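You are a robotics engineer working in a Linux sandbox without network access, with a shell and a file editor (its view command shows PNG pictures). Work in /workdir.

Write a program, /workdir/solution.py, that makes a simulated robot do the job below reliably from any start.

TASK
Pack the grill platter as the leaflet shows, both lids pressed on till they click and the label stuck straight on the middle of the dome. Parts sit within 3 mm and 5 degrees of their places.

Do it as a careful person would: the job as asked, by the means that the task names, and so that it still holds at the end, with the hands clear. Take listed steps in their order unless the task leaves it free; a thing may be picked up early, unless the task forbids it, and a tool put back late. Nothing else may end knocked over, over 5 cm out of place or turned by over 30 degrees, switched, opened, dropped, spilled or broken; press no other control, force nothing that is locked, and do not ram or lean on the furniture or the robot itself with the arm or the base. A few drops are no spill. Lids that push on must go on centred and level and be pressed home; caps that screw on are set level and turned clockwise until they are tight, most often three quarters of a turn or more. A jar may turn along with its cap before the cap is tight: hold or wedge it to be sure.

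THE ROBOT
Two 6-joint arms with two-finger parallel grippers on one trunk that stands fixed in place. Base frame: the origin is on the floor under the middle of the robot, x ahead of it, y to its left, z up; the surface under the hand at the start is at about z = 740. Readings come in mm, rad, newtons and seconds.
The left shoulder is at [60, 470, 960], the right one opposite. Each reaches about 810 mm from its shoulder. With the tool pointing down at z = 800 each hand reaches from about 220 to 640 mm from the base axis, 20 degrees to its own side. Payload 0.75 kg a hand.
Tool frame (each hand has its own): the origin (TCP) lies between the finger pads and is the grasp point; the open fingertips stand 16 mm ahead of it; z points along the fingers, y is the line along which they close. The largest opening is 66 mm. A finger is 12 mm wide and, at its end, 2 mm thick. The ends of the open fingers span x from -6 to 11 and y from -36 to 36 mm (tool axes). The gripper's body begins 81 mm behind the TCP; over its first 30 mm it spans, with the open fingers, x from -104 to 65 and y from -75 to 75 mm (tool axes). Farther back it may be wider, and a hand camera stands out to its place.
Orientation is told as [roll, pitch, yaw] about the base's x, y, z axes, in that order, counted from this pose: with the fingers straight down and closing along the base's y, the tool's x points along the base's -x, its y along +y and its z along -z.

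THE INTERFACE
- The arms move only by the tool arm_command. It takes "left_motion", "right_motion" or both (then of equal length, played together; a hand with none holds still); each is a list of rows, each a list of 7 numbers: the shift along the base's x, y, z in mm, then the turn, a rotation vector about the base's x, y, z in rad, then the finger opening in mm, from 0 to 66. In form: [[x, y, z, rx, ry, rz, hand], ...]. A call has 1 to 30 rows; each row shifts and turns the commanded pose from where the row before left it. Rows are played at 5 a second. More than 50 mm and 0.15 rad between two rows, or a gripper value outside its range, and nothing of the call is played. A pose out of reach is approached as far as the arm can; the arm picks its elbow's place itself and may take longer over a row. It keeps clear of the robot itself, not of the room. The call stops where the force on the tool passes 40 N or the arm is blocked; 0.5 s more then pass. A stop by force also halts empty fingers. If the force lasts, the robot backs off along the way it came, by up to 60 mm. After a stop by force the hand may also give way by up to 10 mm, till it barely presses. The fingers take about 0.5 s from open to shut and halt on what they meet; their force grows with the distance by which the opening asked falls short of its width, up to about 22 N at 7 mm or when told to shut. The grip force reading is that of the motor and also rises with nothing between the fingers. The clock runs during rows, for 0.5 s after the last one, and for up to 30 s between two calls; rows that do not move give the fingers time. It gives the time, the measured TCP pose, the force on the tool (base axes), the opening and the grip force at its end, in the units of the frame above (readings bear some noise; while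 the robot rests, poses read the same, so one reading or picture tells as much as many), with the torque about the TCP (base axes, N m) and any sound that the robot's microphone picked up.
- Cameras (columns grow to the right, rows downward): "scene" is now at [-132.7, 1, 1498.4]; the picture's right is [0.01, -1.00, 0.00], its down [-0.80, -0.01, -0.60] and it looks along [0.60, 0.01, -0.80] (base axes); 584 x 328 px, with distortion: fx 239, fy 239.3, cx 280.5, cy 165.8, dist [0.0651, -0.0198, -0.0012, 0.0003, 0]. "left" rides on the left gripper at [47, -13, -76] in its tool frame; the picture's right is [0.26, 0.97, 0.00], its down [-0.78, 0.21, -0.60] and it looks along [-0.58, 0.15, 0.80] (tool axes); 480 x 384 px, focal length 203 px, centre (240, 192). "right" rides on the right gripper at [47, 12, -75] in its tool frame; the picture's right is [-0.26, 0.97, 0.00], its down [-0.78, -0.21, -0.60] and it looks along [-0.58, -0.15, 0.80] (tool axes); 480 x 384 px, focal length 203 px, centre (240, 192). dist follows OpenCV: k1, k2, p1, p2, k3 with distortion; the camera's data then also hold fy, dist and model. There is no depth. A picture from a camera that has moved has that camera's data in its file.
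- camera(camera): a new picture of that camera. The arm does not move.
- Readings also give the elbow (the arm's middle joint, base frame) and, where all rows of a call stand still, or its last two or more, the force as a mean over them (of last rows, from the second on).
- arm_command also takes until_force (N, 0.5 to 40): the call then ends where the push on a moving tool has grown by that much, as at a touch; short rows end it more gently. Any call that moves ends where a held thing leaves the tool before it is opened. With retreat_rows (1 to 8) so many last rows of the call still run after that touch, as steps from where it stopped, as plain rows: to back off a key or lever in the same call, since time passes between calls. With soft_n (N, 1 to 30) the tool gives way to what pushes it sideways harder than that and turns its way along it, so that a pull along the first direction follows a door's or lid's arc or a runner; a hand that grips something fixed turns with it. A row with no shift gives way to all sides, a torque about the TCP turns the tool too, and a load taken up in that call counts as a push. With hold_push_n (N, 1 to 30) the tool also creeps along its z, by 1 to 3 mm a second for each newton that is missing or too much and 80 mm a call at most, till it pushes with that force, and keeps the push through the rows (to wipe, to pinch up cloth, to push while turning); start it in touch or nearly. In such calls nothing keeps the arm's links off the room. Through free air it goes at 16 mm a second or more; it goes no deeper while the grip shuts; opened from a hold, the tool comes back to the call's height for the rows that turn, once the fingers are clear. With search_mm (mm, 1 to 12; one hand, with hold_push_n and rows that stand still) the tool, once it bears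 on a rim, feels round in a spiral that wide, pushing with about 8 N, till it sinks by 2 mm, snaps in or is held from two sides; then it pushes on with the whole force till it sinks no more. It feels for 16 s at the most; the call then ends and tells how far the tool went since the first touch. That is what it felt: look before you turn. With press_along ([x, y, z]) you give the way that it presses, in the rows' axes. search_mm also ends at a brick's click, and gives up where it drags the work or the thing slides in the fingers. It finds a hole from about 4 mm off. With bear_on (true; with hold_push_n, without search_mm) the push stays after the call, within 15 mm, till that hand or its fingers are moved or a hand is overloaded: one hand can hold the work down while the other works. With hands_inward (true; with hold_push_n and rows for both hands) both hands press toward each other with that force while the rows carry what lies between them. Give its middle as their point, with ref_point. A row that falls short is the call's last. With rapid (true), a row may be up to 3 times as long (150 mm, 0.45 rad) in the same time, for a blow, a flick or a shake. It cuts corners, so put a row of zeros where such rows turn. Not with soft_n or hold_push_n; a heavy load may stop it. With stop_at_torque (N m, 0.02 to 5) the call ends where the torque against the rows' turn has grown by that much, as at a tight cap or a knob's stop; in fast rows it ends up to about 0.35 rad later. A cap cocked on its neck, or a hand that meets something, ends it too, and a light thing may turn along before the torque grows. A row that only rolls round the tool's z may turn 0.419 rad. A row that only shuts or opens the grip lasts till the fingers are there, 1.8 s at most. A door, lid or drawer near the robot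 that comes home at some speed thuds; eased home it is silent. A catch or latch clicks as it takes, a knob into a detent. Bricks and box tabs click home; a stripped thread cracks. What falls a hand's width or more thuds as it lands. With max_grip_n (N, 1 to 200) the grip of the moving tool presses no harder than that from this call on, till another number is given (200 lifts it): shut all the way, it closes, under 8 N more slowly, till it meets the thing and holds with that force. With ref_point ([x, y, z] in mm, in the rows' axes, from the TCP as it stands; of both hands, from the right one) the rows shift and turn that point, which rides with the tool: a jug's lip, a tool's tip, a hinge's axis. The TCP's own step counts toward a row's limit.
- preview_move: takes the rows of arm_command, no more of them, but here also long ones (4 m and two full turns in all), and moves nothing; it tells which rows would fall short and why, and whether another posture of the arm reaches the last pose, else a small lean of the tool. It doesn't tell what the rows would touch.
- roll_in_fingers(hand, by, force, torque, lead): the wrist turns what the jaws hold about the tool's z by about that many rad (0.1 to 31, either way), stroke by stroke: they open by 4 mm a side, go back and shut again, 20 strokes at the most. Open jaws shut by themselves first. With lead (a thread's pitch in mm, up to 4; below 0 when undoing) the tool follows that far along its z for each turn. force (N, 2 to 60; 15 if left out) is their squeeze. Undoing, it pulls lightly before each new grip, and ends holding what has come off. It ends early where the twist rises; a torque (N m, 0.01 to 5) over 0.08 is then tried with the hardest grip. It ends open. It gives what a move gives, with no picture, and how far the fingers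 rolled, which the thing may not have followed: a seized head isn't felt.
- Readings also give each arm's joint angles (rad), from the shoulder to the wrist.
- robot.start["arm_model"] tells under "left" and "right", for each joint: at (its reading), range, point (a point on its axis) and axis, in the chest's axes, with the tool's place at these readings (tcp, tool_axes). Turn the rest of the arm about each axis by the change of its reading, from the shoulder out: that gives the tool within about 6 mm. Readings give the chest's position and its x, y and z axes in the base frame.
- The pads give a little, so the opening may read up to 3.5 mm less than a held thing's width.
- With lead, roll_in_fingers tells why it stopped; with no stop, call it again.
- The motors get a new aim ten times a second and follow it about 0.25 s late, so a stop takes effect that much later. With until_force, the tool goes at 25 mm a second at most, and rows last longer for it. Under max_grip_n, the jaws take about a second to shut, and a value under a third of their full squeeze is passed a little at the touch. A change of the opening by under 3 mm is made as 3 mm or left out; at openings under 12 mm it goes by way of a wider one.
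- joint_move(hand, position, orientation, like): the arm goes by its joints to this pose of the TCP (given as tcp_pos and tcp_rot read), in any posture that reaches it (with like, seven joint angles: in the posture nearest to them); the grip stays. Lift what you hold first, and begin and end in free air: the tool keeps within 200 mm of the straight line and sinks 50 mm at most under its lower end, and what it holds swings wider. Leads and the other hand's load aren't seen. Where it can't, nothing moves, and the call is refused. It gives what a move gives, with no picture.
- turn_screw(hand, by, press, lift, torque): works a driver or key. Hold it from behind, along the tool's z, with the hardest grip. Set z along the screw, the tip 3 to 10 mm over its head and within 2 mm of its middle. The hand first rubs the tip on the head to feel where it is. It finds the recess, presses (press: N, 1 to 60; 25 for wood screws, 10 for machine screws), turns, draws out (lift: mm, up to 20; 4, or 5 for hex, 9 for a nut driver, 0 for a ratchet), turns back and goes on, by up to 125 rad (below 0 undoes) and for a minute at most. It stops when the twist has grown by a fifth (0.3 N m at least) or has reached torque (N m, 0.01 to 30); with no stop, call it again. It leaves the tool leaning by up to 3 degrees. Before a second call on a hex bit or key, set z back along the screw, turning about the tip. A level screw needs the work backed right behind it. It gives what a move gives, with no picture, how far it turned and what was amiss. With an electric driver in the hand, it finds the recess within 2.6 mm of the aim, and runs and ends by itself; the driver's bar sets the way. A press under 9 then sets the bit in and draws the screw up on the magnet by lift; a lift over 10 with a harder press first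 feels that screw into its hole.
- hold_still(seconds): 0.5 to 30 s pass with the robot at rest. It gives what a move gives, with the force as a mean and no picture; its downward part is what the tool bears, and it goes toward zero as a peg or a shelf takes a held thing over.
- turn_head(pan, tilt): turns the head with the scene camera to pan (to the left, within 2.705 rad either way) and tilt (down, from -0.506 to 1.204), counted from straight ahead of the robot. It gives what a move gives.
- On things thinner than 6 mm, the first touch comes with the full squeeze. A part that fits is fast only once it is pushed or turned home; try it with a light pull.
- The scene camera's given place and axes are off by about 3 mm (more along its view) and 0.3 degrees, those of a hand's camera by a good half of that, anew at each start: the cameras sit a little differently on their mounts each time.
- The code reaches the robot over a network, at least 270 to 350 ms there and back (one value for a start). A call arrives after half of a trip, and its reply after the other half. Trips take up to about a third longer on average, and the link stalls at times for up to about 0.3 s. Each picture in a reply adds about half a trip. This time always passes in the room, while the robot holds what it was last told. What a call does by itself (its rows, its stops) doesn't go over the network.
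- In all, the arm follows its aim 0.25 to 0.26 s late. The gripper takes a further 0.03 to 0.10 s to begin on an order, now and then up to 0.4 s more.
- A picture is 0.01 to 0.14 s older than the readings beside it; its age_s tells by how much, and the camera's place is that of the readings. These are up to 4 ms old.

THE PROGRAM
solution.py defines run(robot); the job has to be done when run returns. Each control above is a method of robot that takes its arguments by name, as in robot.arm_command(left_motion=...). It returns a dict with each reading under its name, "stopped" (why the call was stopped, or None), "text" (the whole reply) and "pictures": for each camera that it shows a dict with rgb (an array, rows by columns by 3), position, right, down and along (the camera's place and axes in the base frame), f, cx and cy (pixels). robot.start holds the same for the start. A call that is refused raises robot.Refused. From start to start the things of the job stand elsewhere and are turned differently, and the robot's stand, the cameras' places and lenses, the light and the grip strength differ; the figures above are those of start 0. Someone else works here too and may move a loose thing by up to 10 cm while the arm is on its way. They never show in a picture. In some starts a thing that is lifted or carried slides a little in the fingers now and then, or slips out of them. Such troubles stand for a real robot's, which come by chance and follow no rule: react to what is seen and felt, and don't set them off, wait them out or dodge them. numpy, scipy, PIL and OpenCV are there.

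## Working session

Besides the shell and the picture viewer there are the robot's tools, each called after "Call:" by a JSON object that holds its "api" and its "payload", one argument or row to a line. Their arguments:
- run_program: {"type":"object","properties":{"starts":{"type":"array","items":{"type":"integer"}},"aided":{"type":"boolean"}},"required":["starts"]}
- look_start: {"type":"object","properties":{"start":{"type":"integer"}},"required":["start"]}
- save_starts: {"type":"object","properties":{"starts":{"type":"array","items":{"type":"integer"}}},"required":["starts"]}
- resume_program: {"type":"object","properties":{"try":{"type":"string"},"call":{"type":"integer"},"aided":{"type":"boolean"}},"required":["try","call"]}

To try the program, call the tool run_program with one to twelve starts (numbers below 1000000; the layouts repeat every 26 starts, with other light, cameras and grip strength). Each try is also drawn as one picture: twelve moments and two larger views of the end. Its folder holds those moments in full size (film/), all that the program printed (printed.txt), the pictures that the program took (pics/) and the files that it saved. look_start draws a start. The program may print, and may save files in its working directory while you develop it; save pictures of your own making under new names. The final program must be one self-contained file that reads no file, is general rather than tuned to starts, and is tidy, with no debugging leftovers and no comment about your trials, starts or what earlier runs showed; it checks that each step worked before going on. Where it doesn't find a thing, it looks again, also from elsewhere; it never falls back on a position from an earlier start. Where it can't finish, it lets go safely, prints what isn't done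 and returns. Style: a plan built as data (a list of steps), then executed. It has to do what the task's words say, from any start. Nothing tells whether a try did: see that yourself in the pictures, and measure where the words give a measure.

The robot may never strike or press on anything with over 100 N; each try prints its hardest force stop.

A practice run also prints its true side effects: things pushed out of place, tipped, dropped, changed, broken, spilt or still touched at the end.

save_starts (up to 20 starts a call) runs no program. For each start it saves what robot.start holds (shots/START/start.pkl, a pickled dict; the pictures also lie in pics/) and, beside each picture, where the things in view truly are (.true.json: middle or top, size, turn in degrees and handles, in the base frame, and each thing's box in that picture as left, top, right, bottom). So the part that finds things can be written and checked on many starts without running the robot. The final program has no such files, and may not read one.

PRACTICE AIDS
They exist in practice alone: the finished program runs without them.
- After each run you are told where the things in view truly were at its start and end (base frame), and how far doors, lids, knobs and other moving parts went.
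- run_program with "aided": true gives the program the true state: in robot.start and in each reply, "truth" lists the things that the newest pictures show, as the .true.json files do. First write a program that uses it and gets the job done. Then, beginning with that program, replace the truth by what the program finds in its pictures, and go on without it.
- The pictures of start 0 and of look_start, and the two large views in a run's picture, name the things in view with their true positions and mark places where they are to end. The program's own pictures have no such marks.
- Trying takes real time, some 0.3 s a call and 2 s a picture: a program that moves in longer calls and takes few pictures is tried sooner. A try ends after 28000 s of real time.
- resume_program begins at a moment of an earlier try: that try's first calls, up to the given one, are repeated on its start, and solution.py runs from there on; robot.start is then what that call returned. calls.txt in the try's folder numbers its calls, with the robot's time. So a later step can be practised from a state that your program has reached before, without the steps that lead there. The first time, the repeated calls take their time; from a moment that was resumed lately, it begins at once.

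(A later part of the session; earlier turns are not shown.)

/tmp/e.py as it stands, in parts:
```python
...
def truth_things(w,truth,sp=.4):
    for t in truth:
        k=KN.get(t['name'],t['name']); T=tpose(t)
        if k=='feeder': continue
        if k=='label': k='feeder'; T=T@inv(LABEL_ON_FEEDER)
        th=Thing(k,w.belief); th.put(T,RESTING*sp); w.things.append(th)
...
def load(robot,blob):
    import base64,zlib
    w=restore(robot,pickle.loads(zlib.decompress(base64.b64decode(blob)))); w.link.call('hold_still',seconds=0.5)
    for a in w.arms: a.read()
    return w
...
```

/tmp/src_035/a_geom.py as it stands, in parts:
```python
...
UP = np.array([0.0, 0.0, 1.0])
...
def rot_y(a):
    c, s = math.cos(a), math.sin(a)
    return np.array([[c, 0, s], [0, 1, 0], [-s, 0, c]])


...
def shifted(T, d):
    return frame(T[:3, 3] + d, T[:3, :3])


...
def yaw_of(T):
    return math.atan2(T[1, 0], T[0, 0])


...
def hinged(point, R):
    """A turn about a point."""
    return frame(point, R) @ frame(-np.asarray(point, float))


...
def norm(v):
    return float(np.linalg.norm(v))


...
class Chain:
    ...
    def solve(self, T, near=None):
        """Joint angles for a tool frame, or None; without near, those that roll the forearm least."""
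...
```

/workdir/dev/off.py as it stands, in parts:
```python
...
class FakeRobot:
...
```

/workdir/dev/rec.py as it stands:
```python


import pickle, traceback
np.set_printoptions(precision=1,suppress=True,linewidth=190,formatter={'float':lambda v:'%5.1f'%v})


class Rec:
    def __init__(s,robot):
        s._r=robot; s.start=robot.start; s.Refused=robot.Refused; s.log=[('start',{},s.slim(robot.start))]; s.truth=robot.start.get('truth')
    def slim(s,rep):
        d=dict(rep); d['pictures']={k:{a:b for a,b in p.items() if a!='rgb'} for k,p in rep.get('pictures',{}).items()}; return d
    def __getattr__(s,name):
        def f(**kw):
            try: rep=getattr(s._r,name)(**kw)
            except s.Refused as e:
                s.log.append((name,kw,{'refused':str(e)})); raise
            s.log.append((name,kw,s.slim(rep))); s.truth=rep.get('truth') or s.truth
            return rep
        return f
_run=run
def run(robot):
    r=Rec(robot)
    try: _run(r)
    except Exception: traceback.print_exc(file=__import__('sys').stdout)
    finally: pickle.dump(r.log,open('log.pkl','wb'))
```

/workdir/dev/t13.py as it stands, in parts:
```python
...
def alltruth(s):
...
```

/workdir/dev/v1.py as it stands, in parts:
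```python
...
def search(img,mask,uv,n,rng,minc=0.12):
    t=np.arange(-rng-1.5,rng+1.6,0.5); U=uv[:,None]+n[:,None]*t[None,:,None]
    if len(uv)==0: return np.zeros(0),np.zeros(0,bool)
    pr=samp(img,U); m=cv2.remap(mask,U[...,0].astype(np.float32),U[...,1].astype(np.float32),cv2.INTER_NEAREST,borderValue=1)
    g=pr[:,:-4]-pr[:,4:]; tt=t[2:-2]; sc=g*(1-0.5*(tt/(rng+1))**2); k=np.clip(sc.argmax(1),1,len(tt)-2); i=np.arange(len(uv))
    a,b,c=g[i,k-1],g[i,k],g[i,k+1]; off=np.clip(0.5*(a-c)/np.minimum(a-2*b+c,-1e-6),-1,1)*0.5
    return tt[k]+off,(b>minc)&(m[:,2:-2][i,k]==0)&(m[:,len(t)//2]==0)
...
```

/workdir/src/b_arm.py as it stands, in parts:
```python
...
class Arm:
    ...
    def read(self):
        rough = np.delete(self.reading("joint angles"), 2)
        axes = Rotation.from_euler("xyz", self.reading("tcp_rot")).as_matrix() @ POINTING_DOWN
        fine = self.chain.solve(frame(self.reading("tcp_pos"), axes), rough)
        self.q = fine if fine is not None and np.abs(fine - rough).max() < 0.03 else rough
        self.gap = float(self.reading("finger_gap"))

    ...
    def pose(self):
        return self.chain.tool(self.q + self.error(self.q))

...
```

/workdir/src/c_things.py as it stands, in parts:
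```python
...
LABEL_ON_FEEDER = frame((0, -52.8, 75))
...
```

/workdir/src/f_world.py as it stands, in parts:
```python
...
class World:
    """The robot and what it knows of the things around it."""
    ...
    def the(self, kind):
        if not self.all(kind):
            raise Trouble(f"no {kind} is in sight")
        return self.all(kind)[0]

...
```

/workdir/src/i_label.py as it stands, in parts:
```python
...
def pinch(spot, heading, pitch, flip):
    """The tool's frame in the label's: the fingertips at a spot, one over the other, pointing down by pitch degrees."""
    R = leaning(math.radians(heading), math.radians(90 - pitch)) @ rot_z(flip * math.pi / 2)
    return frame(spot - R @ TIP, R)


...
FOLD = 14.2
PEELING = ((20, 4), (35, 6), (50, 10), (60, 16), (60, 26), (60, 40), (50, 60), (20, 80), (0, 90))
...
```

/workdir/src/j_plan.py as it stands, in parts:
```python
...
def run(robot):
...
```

```bash
cd /workdir && cat src/g_grasps.py; cat dev/trace.py
```

```text
# ---------------------------------------------------------------- choosing grasps

class Grip:
    """How a kind is taken: its width, the opening before, the squeeze, the height of the contact
    and of the lowest fingertip, the turn that leaves it looking the same, and the ways to come at it."""

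    def __init__(self, width, opening, force, level, low, period, headings=range(0, 360, 10), rolls=(0,), asides=(0,),
                 release=9):
        self.width, self.opening, self.force, self.release = width, opening, force, release
        self.level, self.low, self.period = level, low, period
        self.headings = np.radians(headings)
        tilts = TILTS if len(headings) > 2 else np.r_[TILTS, -TILTS[1:]]
        self.stances = sorted(itertools.product(tilts, np.radians(rolls), asides), key=self.awkwardness)

    @staticmethod
    def awkwardness(stance):
        return (stance[0] / 0.4) ** 2 + (stance[1] / 0.12) ** 2

    def frame(self, heading, stance, rim):
        """The tool's frame in the thing's, with the fingertips over any rim that stands round it."""
        tilt, roll, aside = stance
        R = rot_x(roll) @ leaning(0, tilt)
        drop = 6 * abs(R[2, 0]) + self.width / 2 * abs(R[2, 1])
        depth = max(1.0 if roll else 2.0, (self.level - self.low - drop) / -R[2, 2])
        lowest = self.level - drop + depth * R[2, 2]
        contact = np.array([0, aside, self.level + max(0, rim + 1.2 - lowest)])
        return frame(R=rot_z(heading)) @ frame(contact - R @ [3, 0, 16 - depth], R)


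TILTS = np.radians([0, 8, 15, 21, 27, 32, 37, 41, 44, 47])
GRIPS = {
    "plain patty": Grip(51.5, 66, 4.5, 13, 6.5, math.pi / 2),
    "cheese patty": Grip(51.5, 66, 4.5, 13, 6.5, math.pi / 2),
    "sausage": Grip(24, 39, 4.5, 11, 6.0, math.pi, (0, 180), (0, -7, 7, -14, 14, -20, 20)),
    "butter cup": Grip(49, 66, 4.5, 29, 17, 0),
    "cup lid": Grip(56, 66, 6.0, 8, 2.5, 0),
    "dome": Grip(24, 56, 15.0, 56, 47.5, math.pi, (90, 270), asides=(-100, 100), release=20),
}
NO_WAY = 1000.0


def strain(arm, T, least_bend=0.22):
    """How ill a tool frame suits an arm. For work the wrist stays bent downward, clear of its straight posture."""
    stretch = max(arm.chain.stretch(T), arm.chain.stretch(shifted(T, 70 * UP)))
    q = arm.chain.solve(T) if stretch < 0.975 else None
    if not arm.chain.allows(q, 0.045) or q[4] < least_bend:
        return NO_WAY
    to_limit = np.minimum(q - arm.chain.limits[:, 0], arm.chain.limits[:, 1] - q)
    return (max(0, stretch - 0.9) / 0.05) ** 2 + (np.maximum(0, 1 - to_limit / 0.25) ** 2).sum() * 3 + (
        q[5] / 2.5) ** 4 + 3 * max(0, 0.5 - abs(q[4]))


def crowding(T, gap, blocks):
    """How near the hand comes to other things."""
    fingers = room_around(apply(T, finger_shell(gap)), blocks).min()
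    body = room_around(apply(T, HAND_SHELL), blocks).min()
    if fingers < -0.5 or body < 5:
        return NO_WAY
    return max(0, 1 - fingers / 4) * 4 + max(0, 1 - body / 18) * 6


def rim_around(world, thing, T):
    """The height of the pocket's rim that stands round a thing at that frame, if any."""
    x, y, z = apply(inv(world.the("tray").pose), T[:3, 3])
    if abs(x) > 150 or abs(y) > 110 or z > TRAY_FLOOR + 3:
        return -10.0
    return SLOT_RIM if thing.kind == "sausage" else RING_RIM


class Leg:
    """One carry: an arm, its grasp, and the turn about the upright with which the thing is set down."""

    def __init__(self, cost=NO_WAY, arm=None, grasp=None, turn=0.0):
        self.cost, self.arm, self.grasp, self.turn = cost, arm, grasp, turn


def best_leg(world, arm, thing, source, goal):
    """The easiest way for one arm to take a thing from one frame to another."""
    grip = GRIPS[thing.kind]
    if max(norm(T[:2, 3] - arm.chain.shoulder[:2]) for T in (source, goal)) > 735:
        return Leg()
    source = frame(source[:3, 3], rot_z(yaw_of(source)))
    blocks, rim = world.blocks(thing), rim_around(world, thing, source)
    turns = np.arange(0, 6.28, grip.period or math.radians(10))
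    best = Leg()
    for stance in grip.stances:
        lean = grip.awkwardness(stance)
        if lean >= best.cost:
            break
        costs = {}

        def cost_at(end, heading):
            key = (end is goal, round(math.degrees(heading)) % 360)
            if key not in costs:
                T = end @ grip.frame(heading, stance, rim)
                cost = strain(arm, T)
                if lean + cost < best.cost:
                    cost += crowding(T, grip.width + 7 if end is goal else grip.opening, blocks)
                costs[key] = cost
            return costs[key]

        for heading in grip.headings:
            if lean + cost_at(source, heading) < best.cost:
                for turn in turns:
                    turned = wrap(yaw_of(goal) + turn - yaw_of(source))
                    cost = lean + cost_at(source, heading) + cost_at(goal, heading + turn) + 0.5 * abs(turned)
                    cost += 2.0 * bool(turn and thing.kind.endswith("patty"))
                    if cost < best.cost:
                        best = Leg(cost, arm, grip.frame(heading, stance, rim), turn)
    return best


def waysides(world, thing):
    """Free, level places where a thing may be set down for the other hand, the most suitable first."""
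    radius = 62 if thing.kind == "sausage" else 40
    rim = np.vstack([outline(r, r, r, 0, 10)[0] for r in (radius, radius / 2, 1)])
    blocks = world.blocks(thing)
    tray = world.the("tray").pose
    nearest = min((apply(board.pose, board.body)[:, 0].min() for board in world.things if "board" in board.kind),
                  default=tray[0, 3] - 150)
    places = [(np.array([x, y, z]), fuss) for x in np.arange(nearest + 40, tray[0, 3] + 80, 15)
              for y in range(-180, 181, 15) for z, fuss in ((TABLE + 8, 0), (TABLE, 60 if GRIPS[thing.kind].period else 0))]
    if thing.kind.endswith("patty"):
        places += [(apply(tray, [*pocket, TRAY_FLOOR]), 25) for pocket in ROUND_POCKETS]
    found = []
    for place, fuss in places:
        far = max(norm(place[:2] - arm.chain.shoulder[:2]) for arm in world.arms)
        in_pocket = fuss == 25
        if far < 715 and room_around(place + rim * (0.6 if in_pocket else 1) + UP * 6, blocks).min() > 4:
            if room_around(place + rim * 0.7, blocks).max() < 1:
                found.append((max(far, 600) + fuss + 0.1 * norm(place - thing.place), place))
    chosen = []
    for _, place in sorted(found, key=lambda pair: pair[0]):
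        if len(chosen) < 6 and all(norm(place - other) > 35 for other in chosen):
            chosen.append(place)
    return chosen


def next_leg(world, thing, goal):
    """The cost of the way to a goal, its first carry, and the frame at which that ends if it is a wayside."""
    direct = min((best_leg(world, arm, thing, thing.pose, goal) for arm in world.arms), key=lambda leg: leg.cost)
    best = (direct.cost, direct, None)
    if direct.cost > 9:
        giver = world.nearest_arm(thing)
        for place in waysides(world, thing):
            stop = frame(place, goal[:3, :3])
            first = best_leg(world, giver, thing, thing.pose, stop)
            if first.cost < best[0]:
                cost = first.cost + min(best_leg(world, arm, thing, stop, goal).cost for arm in world.arms) + 4
                best = min(best, (cost, first, stop), key=lambda way: way[0])
            if best[0] < 12:
                break
    return best


def touching(world, spots, *without, spins=(0,)):
    """How the shut fingertips best come down on some spots: the cost, the arm, and its frame at the first."""
    blocks, best = world.blocks(*without), (NO_WAY, None, None)
    for tilt, spin, arm in itertools.product(np.r_[TILTS, 0.87, 0.92], np.radians(spins), world.arms):
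        for aside in np.radians(np.arange(-40, 41, 8)):
            R = leaning(bearing(arm.chain.shoulder, spots[0]) + aside, tilt) @ rot_z(spin)
            frames = [frame(spot + UP * (6 * abs(R[2, 0]) + 2 * abs(R[2, 1])) - R @ TIP, R) for spot in spots]
            cost = (tilt / 0.4) ** 2 + 0.3 * abs(aside) + 0.3 * abs(spin)
            if cost < best[0]:
                cost += max(strain(arm, T) for T in frames)
            if cost < best[0]:
                cost += max(crowding(shifted(T, 2 * UP), 0, blocks) for T in frames)
            if cost < best[0]:
                best = (cost, arm, frames[0])
    return best


def best_drag(world, thing, goal):
    """How a fingertip best draws a thing to where a hand can take it: the cost, the arm, its frame and the shift."""
    blocks, foot = world.blocks(thing), thing.body[thing.body[:, 2] == 0] + 7.5 * UP
    top = thing.place + UP * thing.body[:, 2].max()
    room = min(7, room_around(thing.place + foot, blocks).min()) - 0.5
    shifts = [length * rot_z(heading)[:, 0] for heading in np.radians(np.arange(120, 241, 20)) for length in (50, 90)]
    shifts = [shift for shift in shifts if all(
        room_around(thing.place + foot + shift * t, blocks).min() > room for t in np.linspace(0, 1, 8))]
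    takes = [min(best_leg(world, arm, thing, shifted(thing.pose, shift), goal).cost for arm in world.arms)
             for shift in shifts]
    best = (NO_WAY, None, None, None)
    for take, shift in sorted(zip(takes, shifts), key=lambda pair: pair[0])[:4]:
        spots = [top + shift * (7 / norm(shift) + t) for t in (0, 0.5, 1)]
        cost, arm, T = touching(world, spots, thing, spins=range(-90, 91, 30))
        best = min(best, (0.5 * cost + take, arm, T, shift), key=lambda way: way[0])
    return best


_ff=open('fits.pkl','wb')
_tf=open('trace.txt','w',1)
def say(*a): print(*a,file=_tf)
def _trace():
    print=say
    g=globals()
    def n(w): return len(w.link.robot.log)-1
    fit0=World.fit_to
    def fit_to(w,a,*A,**K):
        pickle.dump((a.name,A[1],save(w,None)),_ff); _ff.flush()
        b=a.pose; f=fit0(w,a,*A,**K); d=gap_between(b,a.pose)
        out='%d look %s'%(n(w),a.name[0]); out+=' %s %s'%(d[:3],np.degrees(d[3:]))
        out+=' '+' '.join('%s%d/%d'%(t.kind[:3],*f.support[t]) for t in f.support if t and f.support[t][1]>=10 and (t is a.held or t.kind in('tray','dome','label','cup lid') or f.support[t][0]<.6*f.support[t][1]))
        l=w.all('label')
        if l and l[0].origin is not None and l[0].holder is None:
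            o=inv(w.the('dome').pose)@l[0].pose; t={KN.get(t['name']):t for t in w.link.robot.truth or []}
            out+=' LABEL %s %.1f tilt %.0f'%(apply(o,(42.5,0,0))[:2]-42.5*rot_z(yaw_of(o))[:2,0],np.degrees(yaw_of(o)),np.degrees(tilt_of(o)))+' '.join(str([t[k]['centre'],t[k]['yaw'],t[k]['foot_top_z'][1]]) for k in('label','dome') if k in t)
        print(' ',out); return f
    World.fit_to=fit_to
    ease0=Arm.ease_to
    def ease(a,T,point=(0,0,0),*A,**K):
        m=a.miss(T,point); ease0(a,T,point,*A,**K); print('   ',len(a.link.robot.log)-1,'ease',m,'->',a.miss(T,point),'%.1fdeg'%np.degrees(norm(gap_between(a.pose,T)[3:])))
    Arm.ease_to=ease
    press0=Arm.press
    def press(a,T,point,f):
        r=press0(a,T,point,f); print('   ',len(a.link.robot.log)-1,'press',f,'miss',a.miss(T,point),'F',a.reading('contact_force'),'clicks',a.link.clicks,r or ''); return r
    Arm.press=press
    def err(w,th):
        c=[t for t in (w.link.robot.truth or []) if KN.get(t['name'],t['name'])==th.kind]
        if not c: return ''
        t=min(c,key=lambda t:norm(np.array(t['centre'])-th.place)); return 'truth %s z%s yaw %.0f tilt %s'%(np.array(t['centre'][:2])-th.place[:2],t['foot_top_z'],t['yaw'],t['tilt'])
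    g['err']=err
    pick0=pick
    def pick1(w,a,th,G):
        T=th.pose@G; print(n(w),'PICK',a.name,th.kind,th.place,'tilt %.0f'%np.degrees(tilt_of(T)),'stretch %.3f'%a.chain.stretch(T)); pick0(w,a,th,G)
        d=gap_between(inv(G),th.local); print('   held gap %.1f'%a.gap,d[:3],np.degrees(d[3:]),err(w,th))
    g['pick']=pick1
    drag0=drag
    def drag1(w,a,th,T,s):
        p=th.place; print(n(w),'DRAG',a.name,p,s,'tilt %.0f'%np.degrees(tilt_of(T))); drag0(w,a,th,T,s); print('   went',th.place-p,err(w,th))
    g['drag']=drag1
    place0=place
    def place1(w,a,goal):
        th=a.held; place0(w,a,goal); print(n(w),'SET',th.kind,'off',th.place-goal()[:3,3],err(w,th),'| tray',err(w,w.the('tray'))[:20])
    g['place']=place1
    settle0=World.settle
    def settle(w,th,m,yaw,eye):
        settle0(w,th,m,yaw,eye); print('  ',n(w),'found',th.kind,th.place,'%.0f'%np.degrees(yaw),err(w,th))
    World.settle=settle
    t0=Trouble.__init__
    def t1(s,*a): t0(s,*a); print('TROUBLE',*a)
    Trouble.__init__=t1
    at0=attempt
    def at1(w,name,*A,**K):
        k=[i for i,s in enumerate(PLAN) if s[0]==name and (A[0] is not pack or s[3]==A[2])][0]; save(w,'state%02d.pkl'%k)
        print(n(w),'STEP',k,name,'t',w.link.readings['t']); return at0(w,name,*A,**K)
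    g['attempt']=at1
    for nm in('peel_label','pass_label','lay_label','press_home'):
        def wrap_(f0,nm):
            def f(w,*A):
                save(w,'state_%s.pkl'%nm); print(n(w),nm.upper(),'t',w.link.readings['t']); return f0(w,*A)
            return f
        g[nm]=wrap_(g[nm],nm)
_trace()
```

```bash
cd /workdir && cat dev/t13.py | head -40; ls shots | tr '\n' ' '; cat dev/build.sh
```

```text
exec(open('dev/off.py').read()); exec(open('dev/w1.py').read())
import json
def alltruth(s):
    out=[]
    for c in('scene','left','right'):
        for t in json.load(open(f'shots/{s}/pics/000_{c}.true.json'))['things']:
            if t['centre'] not in [o['centre'] for o in out]: out.append(t)
    def mid(ks,name,z):
        P=[t for t in out if t['name'] in ks]
        if name not in [t['name'] for t in out]:
            c=np.mean([t['centre'] for t in P],0); out.append(dict(name=name,centre=list(c),yaw=P[0]['yaw'],foot_top_z=[740,748]))
    mid(('plain patty','cheese-topped patty'),'patty board',8); mid(('beef sausage',),'sausage board',8)
    return out
if __name__=='__main__':
  for s in map(int,sys.argv[1:]):
    st=pickle.load(open(f'shots/{s}/start.pkl','rb')); w=World(FakeRobot(st)); truth_things(w,alltruth(s)); tray=w.the('tray'); t0=time.time(); out=[]
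    steps=[(k,p) for k in LEAFLET for p in LEAFLET[k]]+[('cup lid',(0,0))]; done=[]
    for kind,p in steps:
        c=[t for t in w.all(kind) if t not in done]
        if not c: out.append('none'); continue
        th=min(c,key=lambda t:norm(t.place-w.left.chain.shoulder)); goal=tray.pose@frame([*p,TRAY_FLOOR+(24 if kind=='cup lid' else 0)]); o=kind[:2]+':'
        for k in range(3):
            cost,leg,stop=next_leg(w,th,goal)
            if kind=='cup lid' and cost>7:
                c,a,T,sh=best_drag(w,th,goal); o+='(%.0f)'%cost
                if c<min(cost,500): o+='drag %s %.0f/%.0f %s '%(a.name[0],np.degrees(tilt_of(T)),c,sh[:2].round()); th.put(shifted(th.pose,sh),RESTING); continue
            if cost>=NO_WAY: o+='FAIL'; break
            o+='%s%.0f/%.0f'%(leg.arm.name[0],np.degrees(tilt_of(leg.grasp)),leg.cost)+('' if stop is None else '>%d>'%(stop[2,3]-740))+('t' if leg.turn and 'patty' in kind else '')
            th.put((goal if stop is None else stop)@frame(R=rot_z(leg.turn)),RESTING)
            if stop is None: break
        done.append(th); out.append(o)
    print(s,'%.0fs'%(time.time()-t0),' '.join(out))
0 1 10 11 12 13 14 15 16 17 18 19 2 20 21 22 23 24 25 3 4 5 6 7 8 9 #!/bin/bash
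# build.sh            final program
# build.sh dev [exp]  with the recorder (and an experiment's run)
cd /workdir
cat src/[a-z]_*.py > solution.py
if [ -n "$1" ]; then [ -n "$2" ] && cat $2 >> solution.py; cat dev/rec.py >> solution.py; fi
python3 -m py_compile solution.py && wc -l solution.py
```

```bash
cd /workdir && cat > dev/t14.py <<'E'
exec(open('dev/t13.py').read().split("if __name__")[0])
np.set_printoptions(precision=2,suppress=True,linewidth=200)
for s in range(26):
    st=pickle.load(open(f'shots/{s}/start.pkl','rb')); w=World(FakeRobot(st)); truth_things(w,alltruth(s)); a=w.right
    if s==0: print(a.chain.limits)
    L=w.the('feeder').pose@LABEL_ON_FEEDER; o='%2d %s %4.0f '%(s,L[:2,3].round(),np.degrees(yaw_of(L)))
    for h,f in ((90,1),(105,1),(120,1),(90,-1)):
        G=pinch(np.array([32,-24,3]),h,20,f); q=None; Q=[]
        for ang,up in ((0,0),)+PEELING:
            T=shifted(L,UP*up)@hinged((FOLD,0,0),rot_y(-math.radians(ang)))@G; q=a.chain.solve(T,q); Q.append(q)
        Q=np.unwrap(np.array(Q),axis=0); m=np.minimum(Q-a.chain.limits[:,0],a.chain.limits[:,1]-Q).min(0)
        o+='| q6 %5.2f..%5.2f m %5.2f j%d '%(Q[:,5].min(),Q[:,5].max(),m.min(),m.argmin()+1)
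    print(o)
E
python dev/t14.py
```

```text
[[-3.05  3.05]
 [-1.82  1.22]
 [ 0.03  3.11]
 [-3.05  3.05]
 [-1.83  2.2 ]
 [-3.05  3.05]]
 0 [ 540. -171.]  -73 | q6  0.06.. 1.40 m  0.54 j2 | q6 -0.11.. 1.66 m  0.61 j2 | q6 -1.43.. 1.83 m  0.56 j4 | q6 -3.07..-1.75 m -0.02 j6 
 1 [ 666. -174.] -103 | q6 -0.60.. 0.71 m  0.11 j2 | q6 -0.77.. 0.98 m  0.27 j2 | q6 -1.09.. 1.35 m  0.38 j2 | q6 -3.74..-2.45 m -0.69 j6 
 2 [ 550. -200.] -102 | q6 -0.25.. 1.05 m  0.39 j2 | q6 -0.42.. 1.25 m  0.55 j2 | q6 -0.71.. 1.45 m  0.62 j2 | q6 -3.39..-2.11 m -0.34 j6 
 3 [ 607. -144.] -103 | q6 -0.52.. 0.78 m  0.18 j2 | q6 -0.67.. 1.01 m  0.34 j2 | q6 -0.95.. 1.30 m  0.45 j2 | q6 -3.66..-2.38 m -0.61 j6 
 4 [ 696. -208.]  -96 | q6 -0.48.. 0.85 m  0.20 j2 | q6 -0.71.. 1.22 m  0.34 j2 | q6 -1.18.. 1.76 m  0.41 j2 | q6 -3.62..-2.31 m -0.57 j6 
 5 [ 667. -144.]  -86 | q6 -0.42.. 0.93 m  0.24 j2 | q6 -0.67.. 1.34 m  0.37 j2 | q6 -1.20.. 2.00 m  0.40 j2 | q6 -3.56..-2.23 m -0.50 j6 
 6 [ 529. -236.]  -55 | q6  0.43.. 1.90 m  0.63 j2 | q6  0.45.. 2.18 m  0.59 j2 | q6  0.71.. 2.36 m  0.53 j2 | q6 -2.71..-1.26 m  0.34 j6 
 7 [ 571. -166.]  -88 | q6 -0.20.. 1.13 m  0.42 j2 | q6 -0.40.. 1.38 m  0.56 j2 | q6 -0.78.. 1.68 m  0.57 j2 | q6 -3.34..-2.03 m -0.28 j6 
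 8 [ 516. -151.]  -99 | q6 -0.28.. 1.01 m  0.37 j2 | q6 -0.44.. 1.21 m  0.53 j2 | q6 -0.71.. 1.41 m  0.62 j2 | q6 -3.42..-2.14 m -0.36 j6 
 9 [ 516. -212.]  -64 | q6  0.29.. 1.58 m  0.62 j2 | q6  0.19.. 1.94 m  0.64 j2 | q6  0.09.. 2.20 m  0.60 j2 | q6 -2.85..-1.57 m  0.21 j6 
10 [ 587. -154.]  -80 | q6 -0.14.. 1.22 m  0.43 j2 | q6 -0.35.. 1.50 m  0.54 j2 | q6 -1.69.. 1.79 m  0.19 j4 | q6 -3.28..-1.94 m -0.22 j6 
11 [ 542. -336.]  -83 | q6  0.26.. 1.53 m  0.63 j5 | q6  0.12.. 1.81 m  0.67 j2 | q6 -0.08.. 2.09 m  0.64 j2 | q6 -2.87..-1.61 m  0.18 j6 
12 [ 559. -180.]  -66 | q6  0.17.. 1.53 m  0.55 j2 | q6  0.04.. 1.94 m  0.57 j2 | q6 -0.26.. 2.26 m  0.53 j2 | q6 -2.97..-1.62 m  0.09 j6 
13 [ 700. -239.]  -82 | q6 -0.16.. 1.29 m  0.34 j2 | q6 -0.42.. 1.89 m  0.41 j2 | q6  1.42.. 2.45 m  0.37 j2 | q6 -3.30..-1.87 m -0.25 j6 
14 [ 665. -336.]  -62 | q6  0.51.. 2.25 m  0.47 j2 | q6  0.66.. 2.52 m  0.40 j2 | q6 -1.72..-0.46 m  0.29 j2 | q6 -2.64..-0.91 m  0.42 j6 
15 [ 630. -159.] -110 | q6 -0.65.. 0.67 m  0.06 j2 | q6 -0.76.. 0.88 m  0.24 j2 | q6 -0.99.. 1.16 m  0.37 j2 | q6 -0.65.. 0.65 m  0.03 j2 
16 [ 542. -217.]  -88 | q6 -0.04.. 1.29 m  0.52 j2 | q6 -0.23.. 1.48 m  0.63 j2 | q6 -0.58.. 1.75 m  0.64 j2 | q6 -3.17..-1.86 m -0.12 j6 
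17 [ 529. -203.] -122 | q6 -3.54..-2.27 m -0.49 j6 | q6 -0.50.. 1.01 m  0.40 j5 | q6 -0.67.. 1.20 m  0.55 j2 | q6 -0.40.. 0.85 m  0.21 j2 
18 [ 637. -132.]  -96 | q6 -0.53.. 0.78 m  0.17 j2 | q6 -0.72.. 1.06 m  0.32 j2 | q6 -1.07.. 1.43 m  0.42 j2 | q6 -3.68..-2.39 m -0.62 j6 
19 [ 645. -177.]  -83 | q6 -0.23.. 1.15 m  0.36 j2 | q6 -0.46.. 1.51 m  0.47 j2 | q6 -1.44.. 1.89 m  0.45 j4 | q6 -3.36..-2.01 m -0.31 j6 
20 [ 672. -103.]  -99 | q6 -0.85.. 0.53 m -0.12 j2 | q6 -0.96.. 0.81 m  0.11 j2 | q6 -1.27.. 1.24 m  0.22 j2 | q6 -4.01..-2.64 m -0.96 j6 
21 [ 671. -195.] -110 | q6 -0.67.. 0.65 m  0.05 j2 | q6 -0.80.. 0.89 m  0.23 j2 | q6 -1.07.. 1.22 m  0.34 j2 | q6 -3.82..-2.51 m -0.76 j6 
22 [ 583. -183.]  -69 | q6  0.11.. 1.49 m  0.52 j2 | q6 -0.04.. 1.92 m  0.55 j2 | q6 -1.07.. 2.02 m  0.51 j2 | q6 -3.03..-1.66 m  0.03 j6 
23 [ 557. -146.]  -90 | q6 -0.25.. 1.07 m  0.39 j2 | q6 -0.44.. 1.30 m  0.53 j2 | q6 -0.79.. 1.55 m  0.58 j2 | q6 -3.39..-2.09 m -0.33 j6 
24 [ 582. -151.]  -86 | q6 -0.22.. 1.11 m  0.39 j2 | q6 -0.43.. 1.38 m  0.53 j2 | q6 -0.84.. 1.73 m  0.55 j2 | q6 -3.36..-2.05 m -0.31 j6 
25 [ 583. -137.] -118 | q6 -3.87..-2.51 m -0.81 j6 | q6 -0.75.. 0.80 m  0.17 j2 | q6 -0.90.. 1.01 m  0.33 j2 | q6 -0.74.. 0.61 m -0.09 j2 
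```

```bash
cd /workdir && cat > dev/mv.py <<'E'
# mv.py run.. : when do the tray and the boards move (by truth), and all trouble lines
import sys,glob,pickle,numpy as np,re
for a in sys.argv[1:]:
  for r in sorted(glob.glob('/workdir/runs/%s'%a)):
    log=pickle.load(open(r+'/log.pkl','rb')); last={}; out=[]
    tr=[l.strip() for l in open(r+'/trace.txt') if re.match(r'\d+ (STEP|PICK|DRAG|SET|PRESS|PEEL|PASS|LAY)',l)]
    for i,e in enumerate(log):
        for t in e[2].get('truth') or []:
            if t['name'] in('platter tray','patty board','sausage board','label feeder'):
                c=np.array(t['centre'][:2]); p=last.setdefault(t['name'],c)
                if np.linalg.norm(c-p)>2.5:
                    ctx=[l for l in tr if int(l.split()[0])<i][-1:]
                    out.append('   %d %s %s  after %s'%(i,t['name'],c-p,ctx and ctx[0][:40])); last[t['name']]=c
    print(r.split('/')[-1]); print('\n'.join(out)) if out else 0
E
python dev/mv.py '039*' '040*'; grep -B14 -A6 TROUBLE runs/040_start0/trace.txt | cut -c1-170
```

```text
039_start18
039_start20
   79 platter tray [-3.  1.]  after 59 PICK left plain patty [320.7 -193.7 7
039_start8
040_start0
040_start1
040_start13
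   285 sausage board [ 2. -2.]  after 278 PICK left sausage [367.4 241.3 740.0
   331 sausage board [-3.  0.]  after 323 PICK left sausage [362.3  96.9 740.0
   509 platter tray [-3.  2.]  after 495 PRESS_HOME t 1192.3
040_start2
   35 platter tray [-2. -2.]  after 15 PICK left plain patty [318.6 -85.5 74
   165 platter tray [-2. -2.]  after 145 PICK left cheese patty [307.4 -75.2 
040_start21
   491 platter tray [-6.  3.]  after 461 LAY_LABEL t 1171.4
   515 platter tray [-4.  2.]  after 461 LAY_LABEL t 1171.4
   532 platter tray [-5.  5.]  after 461 LAY_LABEL t 1171.4
040_start23
040_start24
040_start25
   390 patty board [ 0. -9.]  after 369 PEEL_LABEL t 876.7
040_start3
040_start4
   136 platter tray [-2.  3.]  after 124 PICK left cheese patty [438.0  -0.7 
   451 platter tray [-3.  0.]  after 425 LAY_LABEL t 1061.3
   460 platter tray [-6.  5.]  after 425 LAY_LABEL t 1061.3
040_start5
040_start6
   511 platter tray [-2.  3.]  after 470 LAY_LABEL t 1149.0
  33 look l [ -0.5   0.0   0.1] [  0.2   0.1  -0.0] tra167/188 pla81/81 dom105/121
    34 ease [ -0.8   0.1  -9.8] -> [ -1.4   1.7  -2.6] 1.1deg
    35 ease [ -1.4   1.7  -2.6] -> [ -0.4   0.9  -0.4] 1.1deg
  38 look l [  0.3  -0.2  -0.0] [ -0.0  -0.1  -0.0] tra212/229 dom128/139
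38 SET plain patty off [ -0.6  -0.6   0.0] truth [ -2.8  -2.5] z[744.0, 762.0] yaw 93 tilt 0 | tray truth [ -4.0  -2.7] 
38 STEP 2 pack a plain patty t 110.4
38 PICK left plain patty [308.0 -138.9 748.0] tilt 32 stretch 0.908
  41 look l [ -0.4  -0.5   2.5] [ -0.2   0.1  -0.0] 
  43 look l [ -0.5  -0.1  -0.4] [  0.0   0.0  -0.0] 
    44 ease [ -2.9   0.1   0.0] -> [ -0.9  -1.0   0.7] 0.3deg
    45 ease [ -0.9  -1.0 -24.5] -> [ -0.4  -2.3  -3.6] 0.2deg
    46 ease [ -0.4  -2.3  -3.6] -> [  0.2  -0.6  -1.9] 0.6deg
    47 ease [  0.2  -0.6  -1.9] -> [  0.3  -3.4   3.8] 0.7deg
    48 ease [  0.3  -3.4   3.8] -> [  1.4  -2.6   3.0] 0.7deg
TROUBLE the plain patty let the fingers shut to 0 mm
   56 found plain patty [287.0 -82.8 748.0] 0 truth [ -3.0  -0.2] z[748.0, 766.0] yaw -87 tilt 0
  58 look r [  1.2   3.2   0.4] [ -0.2   0.0   0.3] tra727/800 dom72/108
  58 look r [  1.0   3.3   0.4] [ -0.2   0.0   0.3] tra726/800 dom72/108
  58 look r [  0.9   3.3   0.4] [ -0.2   0.0   0.3] tra727/800 dom73/108
  59 look r [ -0.0   0.3   0.1] [ -0.0   0.0  -0.0] tra717/800 dom73/108
59 PICK left plain patty [289.6 -82.6 748.0] tilt 15 stretch 0.908
--
  296 look l [ -0.0   0.2  -0.0] [  0.0  -0.0  -0.0] tra95/105 sau127/127
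    297 ease [ -0.1   0.7  -9.5] -> [ -0.5  -0.0   0.0] 0.8deg
  298 look l [  0.3  -0.1  -0.1] [  0.0  -0.1  -0.1] tra85/98 sau128/128
  298 look l [  0.3  -0.1  -0.1] [  0.0  -0.1  -0.1] tra85/98 sau127/127
  301 look l [  0.2   0.6  -0.0] [  0.0   0.1   0.0] tra226/236
301 SET sausage off [  0.5   0.1   0.0] truth [ -4.1  -4.2] z[744.0, 767.0] yaw -88 tilt 0 | tray truth [ -4.2  -4.9] 
301 STEP 11 put the butter cup in the middle t 717.5
301 PICK left butter cup [523.4 -26.1 740.0] tilt 37 stretch 0.922
  303 look l [ -0.4  -0.6   1.2] [ -0.2  -0.0  -0.0] tra17/17 lab33/33 cup99/99
  305 look l [  0.5  -0.0   0.5] [ -0.0  -0.0   0.0] cup102/103
    306 ease [  1.4  -0.6 -38.2] -> [  0.9  -1.5   1.2] 0.5deg
    307 ease [  0.9  -1.5   1.2] -> [ -1.7   0.5  -2.1] 0.5deg
    308 ease [ -1.7   0.5  -2.1] -> [ -0.9   0.2  -3.1] 0.4deg
    309 ease [ -0.9   0.2  -3.1] -> [ -2.9   3.0  -5.4] 1.1deg
TROUBLE the butter cup didn't come between the fingers
   316 found butter cup [524.3 -26.0 740.0] 0 truth [ -7.3  -4.0] z[740.0, 772.0] yaw -73 tilt 0
  319 look r [ -0.9   0.6   0.6] [  0.1   0.1  -0.1] tra115/138 lab106/117 cup52/52
  319 look r [ -0.9   0.6   0.6] [  0.1   0.1  -0.1] tra114/138 lab106/117 cup52/52
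  319 look r [ -1.0   0.6   0.6] [  0.1   0.1  -0.1] tra114/138 lab106/117 cup51/51
319 PICK left butter cup [520.2 -26.7 743.9] tilt 37 stretch 0.923
  324 look l [ -0.1   0.2   1.0] [  0.1   0.0  -0.0] lab53/53 cup111/111
```

```bash
cd /workdir && awk '/LAY_LABEL/{p=1} p' runs/040_start21/trace.txt | cut -c1-190 | head -90
```

```text
461 LAY_LABEL t 1171.4
  467 look r [  0.6  -0.6   0.9] [ -0.0   0.1  -0.2] tra137/137 lab151/162 cup60/62 dom230/327
  468 look l [  0.6  -0.0   0.6] [  0.3  -0.4   0.1] tra21/21 cup71/71 dom113/196
    469 ease [  4.0   6.0 -25.6] -> [ -0.7  -0.6  -0.5] 1.9deg
    471 ease [ -0.2  -2.2   0.0] -> [ -0.2  -0.9   1.1] 1.9deg
    472 ease [ -0.2  -0.9   0.0] -> [  1.2  -0.2  -0.1] 1.6deg
    473 ease [  1.2  -0.2   0.0] -> [  0.6  -0.1  -0.2] 1.5deg
  474 look r [ -0.0  -0.0   0.1] [ -0.0   0.0   0.0] tra149/149 lab61/62 cup22/25 dom245/298 LABEL [  0.9  -3.6] 1.0 tilt 13[[510.0, 101.0, 822.0], -88.0, 842.0] [[513.0, 106.0, 789.0], 91.0
  475 look l [  0.4  -0.3   0.9] [  0.2  -0.4   0.1] tra15/15 lab59/60 sau21/66 cup29/31 dom121/196 LABEL [  0.4  -3.4] 1.2 tilt 13[[510.0, 101.0, 822.0], -88.0, 842.0] [[513.0, 106.0, 789.0
    476 ease [  3.2   0.6   0.0] -> [ -0.8  -0.7  -1.7] 1.2deg
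    477 ease [ -0.8  -0.7   0.0] -> [  0.1   0.3  -0.4] 1.1deg
  478 look r [ -0.0  -0.1  -0.1] [ -0.0   0.0  -0.0] tra144/144 lab61/61 cup27/32 dom236/301 LABEL [  0.2  -0.2] 0.6 tilt 15[[513.0, 101.0, 824.0], -88.0, 844.0] [[513.0, 106.0, 789.0], 91.0
  479 look l [ -0.1  -0.3   0.4] [  0.0  -0.0   0.0] tra15/16 lab55/57 sau15/59 cup36/37 dom132/201 LABEL [ -0.2  -0.1] 1.0 tilt 16[[513.0, 101.0, 824.0], -88.0, 844.0] [[513.0, 106.0, 789.0
    480 ease [ -0.1  -0.2  -2.1] -> [  0.2  -0.4   2.2] 1.3deg
    481 ease [  0.2  -0.4   2.2] -> [  1.1   0.8   0.3] 1.2deg
    482 ease [  1.1   0.8   0.0] -> [ -0.4   0.7   0.9] 1.1deg
    483 ease [ -0.4   0.7   0.0] -> [  1.6   1.6   0.0] 1.2deg
    484 ease [  1.6   3.0  -3.7] -> [  0.1   0.6  -1.5] 0.9deg
    485 ease [  0.0   1.4  -5.5] -> [ -0.9   0.3   0.7] 1.1deg
    486 ease [ -0.9   0.3   0.0] -> [ -0.9   0.3  -0.3] 1.0deg
    487 ease [ -0.9   0.3   0.0] -> [  0.0  -0.2   0.5] 0.7deg
    488 ease [  0.0   0.3  -3.1] -> [  0.1  -0.0   1.0] 0.9deg
  489 look r [ -0.0  -0.1  -0.2] [ -0.0   0.0   0.0] tra154/157 lab57/58 cup25/31 dom226/300 LABEL [  1.7   0.9] 0.5 tilt 3[[513.0, 102.0, 816.0], -88.0, 828.0] [[512.0, 106.0, 789.0], 91.0,
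  490 look l [  0.2   0.3   0.3] [  0.0  -0.0   0.1] lab67/68 sau0/10 cup13/13 dom109/211 LABEL [  1.3   1.2] 0.6 tilt 4[[513.0, 102.0, 816.0], -88.0, 828.0] [[512.0, 106.0, 789.0], 91.0, 82
    493 ease [ -2.0  -1.0   0.0] -> [  0.2  -0.6  -0.3] 0.3deg
  494 look r [  0.1   0.0   0.0] [ -0.0  -0.0   0.1] tra142/142 lab60/61 cup30/37 dom252/308 LABEL [  1.9   3.5] 1.1 tilt 14[[512.0, 102.0, 823.0], -89.0, 842.0] [[508.0, 109.0, 789.0], 90.0
  495 look l [ -0.0  -0.4   0.2] [  0.0  -0.0   0.1] tra13/13 lab56/57 sau0/33 cup38/40 dom100/197 LABEL [  1.5   4.0] 1.0 tilt 14[[512.0, 102.0, 823.0], -89.0, 842.0] [[508.0, 109.0, 789.0]
    496 ease [ -4.1   1.3   0.0] -> [  0.1   0.9   0.4] 0.5deg
    497 ease [  0.1   0.9   0.0] -> [ -0.1   0.5   0.7] 0.6deg
  498 look r [  0.0   0.0  -0.0] [ -0.0  -0.0   0.0] tra145/146 lab63/63 cup29/32 dom252/309 LABEL [  1.7  -0.7] -0.5 tilt 13[[507.0, 103.0, 822.0], -90.0, 842.0] [[508.0, 109.0, 789.0], 90.
  499 look l [ -0.4  -0.6   0.8] [ -0.1  -0.0  -0.1] tra15/15 lab59/59 sau17/58 cup32/34 dom124/199 LABEL [  1.2  -0.4] -0.4 tilt 13[[507.0, 103.0, 823.0], -90.0, 842.0] [[508.0, 109.0, 789.
    500 ease [  0.3   1.3   0.0] -> [ -1.7   0.9   0.4] 0.7deg
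    501 ease [ -1.7   0.9   0.0] -> [ -0.7   1.2  -0.2] 0.6deg
    502 ease [ -0.7   1.2   0.0] -> [  0.7   1.4  -0.6] 0.7deg
    503 ease [  0.7   1.4   0.0] -> [ -0.4   0.1   0.3] 0.7deg
  504 look r [  0.0  -0.0   0.1] [ -0.0  -0.0   0.0] tra148/149 lab62/62 cup26/30 dom248/309 LABEL [  0.5  -1.0] 0.0 tilt 13[[507.0, 104.0, 822.0], -90.0, 842.0] [[508.0, 109.0, 789.0], 90.0
  505 look l [ -0.6   0.3  -0.7] [  0.1   0.2   0.0] tra16/16 lab59/59 sau17/56 cup31/31 dom131/203 LABEL [ -0.0  -0.6] -0.2 tilt 13[[507.0, 104.0, 822.0], -90.0, 842.0] [[508.0, 109.0, 789.
    506 ease [  0.5   1.5  -5.2] -> [  0.5  -0.9   2.2] 1.1deg
    507 ease [  0.5  -0.9   2.2] -> [  0.7   1.8  -0.6] 0.6deg
    508 ease [  0.7   1.8   0.0] -> [ -1.0  -0.7  -0.1] 0.8deg
    509 ease [ -1.0  -0.7   0.0] -> [  1.0  -0.7  -0.2] 0.3deg
    510 ease [  1.0   0.1  -4.8] -> [ -0.6   0.2  -0.4] 0.7deg
    511 ease [ -0.6   0.7  -4.4] -> [ -1.0   0.1  -0.5] 1.0deg
    512 ease [ -1.0   0.1   0.0] -> [ -0.7   0.1  -0.3] 0.9deg
  513 look r [ -0.0  -0.0  -0.0] [ -0.0   0.0  -0.0] tra155/158 lab58/59 cup27/33 dom266/310 LABEL [  0.1   1.4] 1.0 tilt 2[[510.0, 105.0, 816.0], -89.0, 830.0] [[508.0, 108.0, 789.0], 90.0,
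  514 look l [  0.8   0.2   0.3] [  0.0  -0.2   0.1] lab68/69 dom117/216 LABEL [ -0.3   1.9] 0.7 tilt 2[[510.0, 105.0, 816.0], -89.0, 830.0] [[508.0, 108.0, 789.0], 90.0, 820.0]
    517 ease [ -0.5  -1.3   0.0] -> [  1.0  -0.3  -1.1] 0.3deg
    518 ease [  1.0  -0.3   0.0] -> [ -0.2  -0.3  -0.1] 0.2deg
  519 look r [  0.0  -0.0   0.0] [ -0.0  -0.0   0.1] tra144/144 lab60/62 cup28/36 dom263/316 LABEL [  2.7   4.1] 1.5 tilt 13[[508.0, 104.0, 822.0], -89.0, 842.0] [[504.0, 111.0, 789.0], 89.0
  520 look l [ -0.0  -0.2   0.1] [ -0.1   0.1   0.2] lab56/57 sau0/27 cup38/38 dom99/195 LABEL [  2.3   4.7] 1.3 tilt 13[[508.0, 104.0, 822.0], -89.0, 842.0] [[504.0, 111.0, 789.0], 89.0, 82
    521 ease [ -4.8   2.1   0.0] -> [  0.2  -0.3   0.2] 0.5deg
  522 look r [  0.0   0.0  -0.0] [ -0.0  -0.0   0.0] tra149/151 lab62/63 cup26/28 dom265/316 LABEL [  0.3  -0.4] -0.2 tilt 13[[503.0, 106.0, 822.0], -91.0, 841.0] [[504.0, 111.0, 789.0], 89.
  523 look l [  0.1  -0.2   0.1] [  0.1  -0.2  -0.1] tra16/16 lab56/57 sau16/54 cup34/34 dom101/200 LABEL [ -0.0   0.0] -0.4 tilt 13[[503.0, 106.0, 822.0], -91.0, 841.0] [[504.0, 111.0, 789.
    524 ease [  0.0   1.4  -5.6] -> [  0.6  -1.0   0.3] 0.5deg
    525 ease [  0.6  -1.0   0.0] -> [  0.3  -0.9  -0.2] 0.5deg
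    526 ease [  0.3  -0.9   0.0] -> [ -0.4  -0.1  -0.6] 0.6deg
    527 ease [ -0.4   0.7  -4.5] -> [ -0.9  -0.1   0.1] 0.9deg
    528 ease [ -0.9  -0.1   0.0] -> [ -0.5  -0.5   0.5] 0.9deg
    529 ease [ -0.5   0.0  -3.4] -> [ -0.3   0.1  -0.9] 0.8deg
  530 look r [ -0.0  -0.0  -0.1] [ -0.0   0.0   0.0] tra157/158 lab59/60 cup25/28 dom272/318 LABEL [  1.4   0.6] 0.9 tilt 1[[504.0, 107.0, 816.0], -90.0, 829.0] [[503.0, 112.0, 789.0], 89.0,
  531 look l [ -0.0  -0.5   0.0] [ -0.1   0.1   0.0] lab66/68 dom110/210 LABEL [  1.2   1.1] 0.5 tilt 0[[503.0, 107.0, 816.0], -90.0, 829.0] [[503.0, 112.0, 789.0], 89.0, 820.0]
  534 look r [  0.0  -0.0  -0.1] [ -0.0  -0.0   0.0] tra161/162 lab61/62 cup23/29 dom271/322 LABEL [  5.3   2.9] 1.3 tilt 10[[502.0, 107.0, 821.0], -90.0, 839.0] [[499.0, 116.0, 789.0], 88.0
  535 look l [  0.0  -0.2   0.0] [ -0.0   0.1   0.2] lab60/61 sau0/38 cup36/36 dom102/188 LABEL [  4.8   3.3] 1.3 tilt 10[[502.0, 107.0, 821.0], -90.0, 839.0] [[499.0, 116.0, 789.0], 88.0, 8
    536 ease [ -3.4   4.8   0.0] -> [ -1.3   0.3  -0.7] 0.4deg
    537 ease [ -1.3   0.3   0.0] -> [ -0.7   0.4  -0.1] 0.4deg
  538 look r [ -0.0   0.0  -0.0] [ -0.0  -0.0   0.0] tra163/163 lab63/63 cup25/26 dom269/323 LABEL [  0.8   0.0] -0.1 tilt 11[[499.0, 112.0, 822.0], -92.0, 840.0] [[499.0, 116.0, 789.0], 88.
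  539 look l [ -0.2  -0.2   0.2] [  0.1  -0.1  -0.1] tra14/14 lab58/59 sau9/52 cup28/31 dom115/205 LABEL [  0.4   0.5] -0.2 tilt 11[[499.0, 112.0, 822.0], -92.0, 840.0] [[499.0, 116.0, 789.0
    540 ease [ -0.5   1.8  -4.2] -> [ -0.5   0.2   0.1] 0.5deg
    541 ease [ -0.5   1.0  -3.9] -> [ -0.4  -0.1  -0.3] 0.8deg
    542 ease [ -0.4   0.4  -4.3] -> [ -0.6   0.4  -0.8] 0.6deg
  543 look r [ -0.0   0.0  -0.0] [ -0.0  -0.0   0.0] tra169/170 lab57/59 cup25/26 dom279/323 LABEL [ -0.3   0.2] 0.4 tilt 2[[500.0, 113.0, 816.0], -91.0, 829.0] [[500.0, 116.0, 789.0], 88.0,
  544 look l [ -0.0   0.3   0.2] [  0.0  -0.0   0.0] lab67/68 sau0/21 dom105/204 LABEL [ -0.6   0.4] 0.4 tilt 2[[500.0, 113.0, 816.0], -91.0, 829.0] [[500.0, 116.0, 789.0], 88.0, 820.0]
    545 press 0.5 miss [  0.0  -0.2  -4.7] F [ -5.2   1.5   1.7] clicks 2 
    546 press 2 miss [  0.9  -1.1   1.3] F [ -1.6  -0.4   2.2] clicks 2 
    547 press 4 miss [  0.4  -1.0   1.8] F [ -0.1   2.2   8.5] clicks 2 
    549 ease [  0.2  -0.1   3.4] -> [  0.0  -0.9   1.3] 0.9deg
551 STEP 16 smooth the label t 1351.6
  555 look l [ -0.9   0.1   0.4] [  0.0   0.2   0.5] tra81/90 lab156/164 dom175/251 LABEL [ -1.2   0.4] 0.2 tilt 0[[499.0, 117.0, 804.0], -92.0, 804.0] [[499.0, 116.0, 789.0], 88.0, 820.0]
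  557 look l [ -0.3   0.4  -0.2] [  0.2   0.0   0.0] tra50/50 lab173/178 dom128/191 LABEL [ -1.2   0.3] 0.2 tilt 0[[499.0, 117.0, 804.0], -92.0, 804.0] [[499.0, 116.0, 789.0], 88.0, 820.0]
    559 press 4 miss [  2.1  -0.6   1.9] F [  1.3   0.1  11.6] clicks 2 
    562 press 4 miss [  1.7   0.0   2.1] F [  0.4  -1.2  13.1] clicks 2 
    565 press 4 miss [  0.6  -0.7   2.5] F [ -2.4   2.5  10.4] clicks 2 
    568 press 4 miss [  0.9  -0.7   2.5] F [  0.8  -2.1  11.3] clicks 2 
    571 press 4 miss [  1.4  -1.2   2.1] F [ -2.0   1.5   9.3] clicks 2 
    574 press 4 miss [  1.1  -1.1   1.9] F [  2.8  -0.9  10.1] clicks 2 
    577 press 4 miss [  1.8   0.0   2.2] F [  0.4  -0.5  10.1] clicks 2 
    580 press 4 miss [  1.0  -1.2   2.1] F [  0.1  -0.7   8.9] clicks 2 
    583 press 4 miss [  0.6  -0.8   2.3] F [  1.2   1.1   8.7] clicks 2 
585 STEP 17 check the label t 1441.9
  587 look l [ -1.7  -1.4   0.3] [  0.0   0.1  -0.1] tra127/176 lab165/166 pla6/12 dom212/347 LABEL [ -1.3   0.4] 0.2 tilt 0[[499.0, 117.0, 803.0], -92.0, 804.0] [[499.0, 116.0, 789.0], 88.0
```

```bash
cd /workdir && cat > dev/lab.py <<'E'
import sys,glob,re
for a in sys.argv[1:]:
  for r in sorted(glob.glob('/workdir/runs/%s'%a)):
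    L=open(r+'/trace.txt').read().splitlines(); low=[]; fin=''; stage=0; prev=None
    for l in L:
        if 'LAY_LABEL' in l: stage=1
        if 'STEP 16' in l: stage=2
        m=re.search(r'look (.) .* LABEL (\[[^\]]*\] \S+) tilt (\d+)',l)
        if m and stage==1 and m[1]=='l': low.append(('%s'%m[2].replace('  ',' ')) if int(m[3])<8 else '.')
        if m and stage==2: fin=m[2]
    print(r.split('/')[-1][4:],''.join(low),'=>',fin)
E
python dev/lab.py '039*' '040*'
```

```text
start18 ..[ 1.0  0.5] 0.4 => [  0.9   0.5] 0.6
start20 .[ 0.6 -0.3] 0.3 => [  0.0   1.7] 0.5
start8 ..[ 1.0 -0.1] 0.6 => [  1.3  -0.7] 0.4
start0 ..[ 0.8  0.3] 0.1 => [  0.5   0.4] 0.3
start1 ..[ 0.5  0.1] 0.3 => [  0.3   0.0] 0.5
start13 ...[ 1.7  0.6] -0.0.[ 0.8  1.1] 0.6 => [  0.5  -0.1] 0.7
start2 ..[ -0.1 -0.4] 0.2 => [ -0.3  -0.5] 0.5
start21 ..[ 1.3  1.2] 0.6...[ -0.3  1.9] 0.7..[ 1.2  1.1] 0.5..[ -0.6  0.4] 0.4 => [ -1.0   0.5] 0.3
start23 .[ -0.7  0.4] 0.2 => [ -1.0   0.1] 0.1
start24 ..[ -0.8  0.6] 0.3 => [ -1.2   0.4] 0.3
start25  => 
start3 ..[ 0.5 -0.2] -0.2 => [  0.2  -0.4] -0.1
start4 ..[ 1.4  2.1] 1.0..[ 1.6 -0.1] 0.2 => [  1.4   0.2] -0.1
start5 .[ 0.1  1.4] 0.2 => [  1.0   0.8] 0.3
start6 ..[ 1.4  1.0] 0.3.[ 1.0 -0.6] 0.5 => [  1.2  -0.6] 0.4
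```

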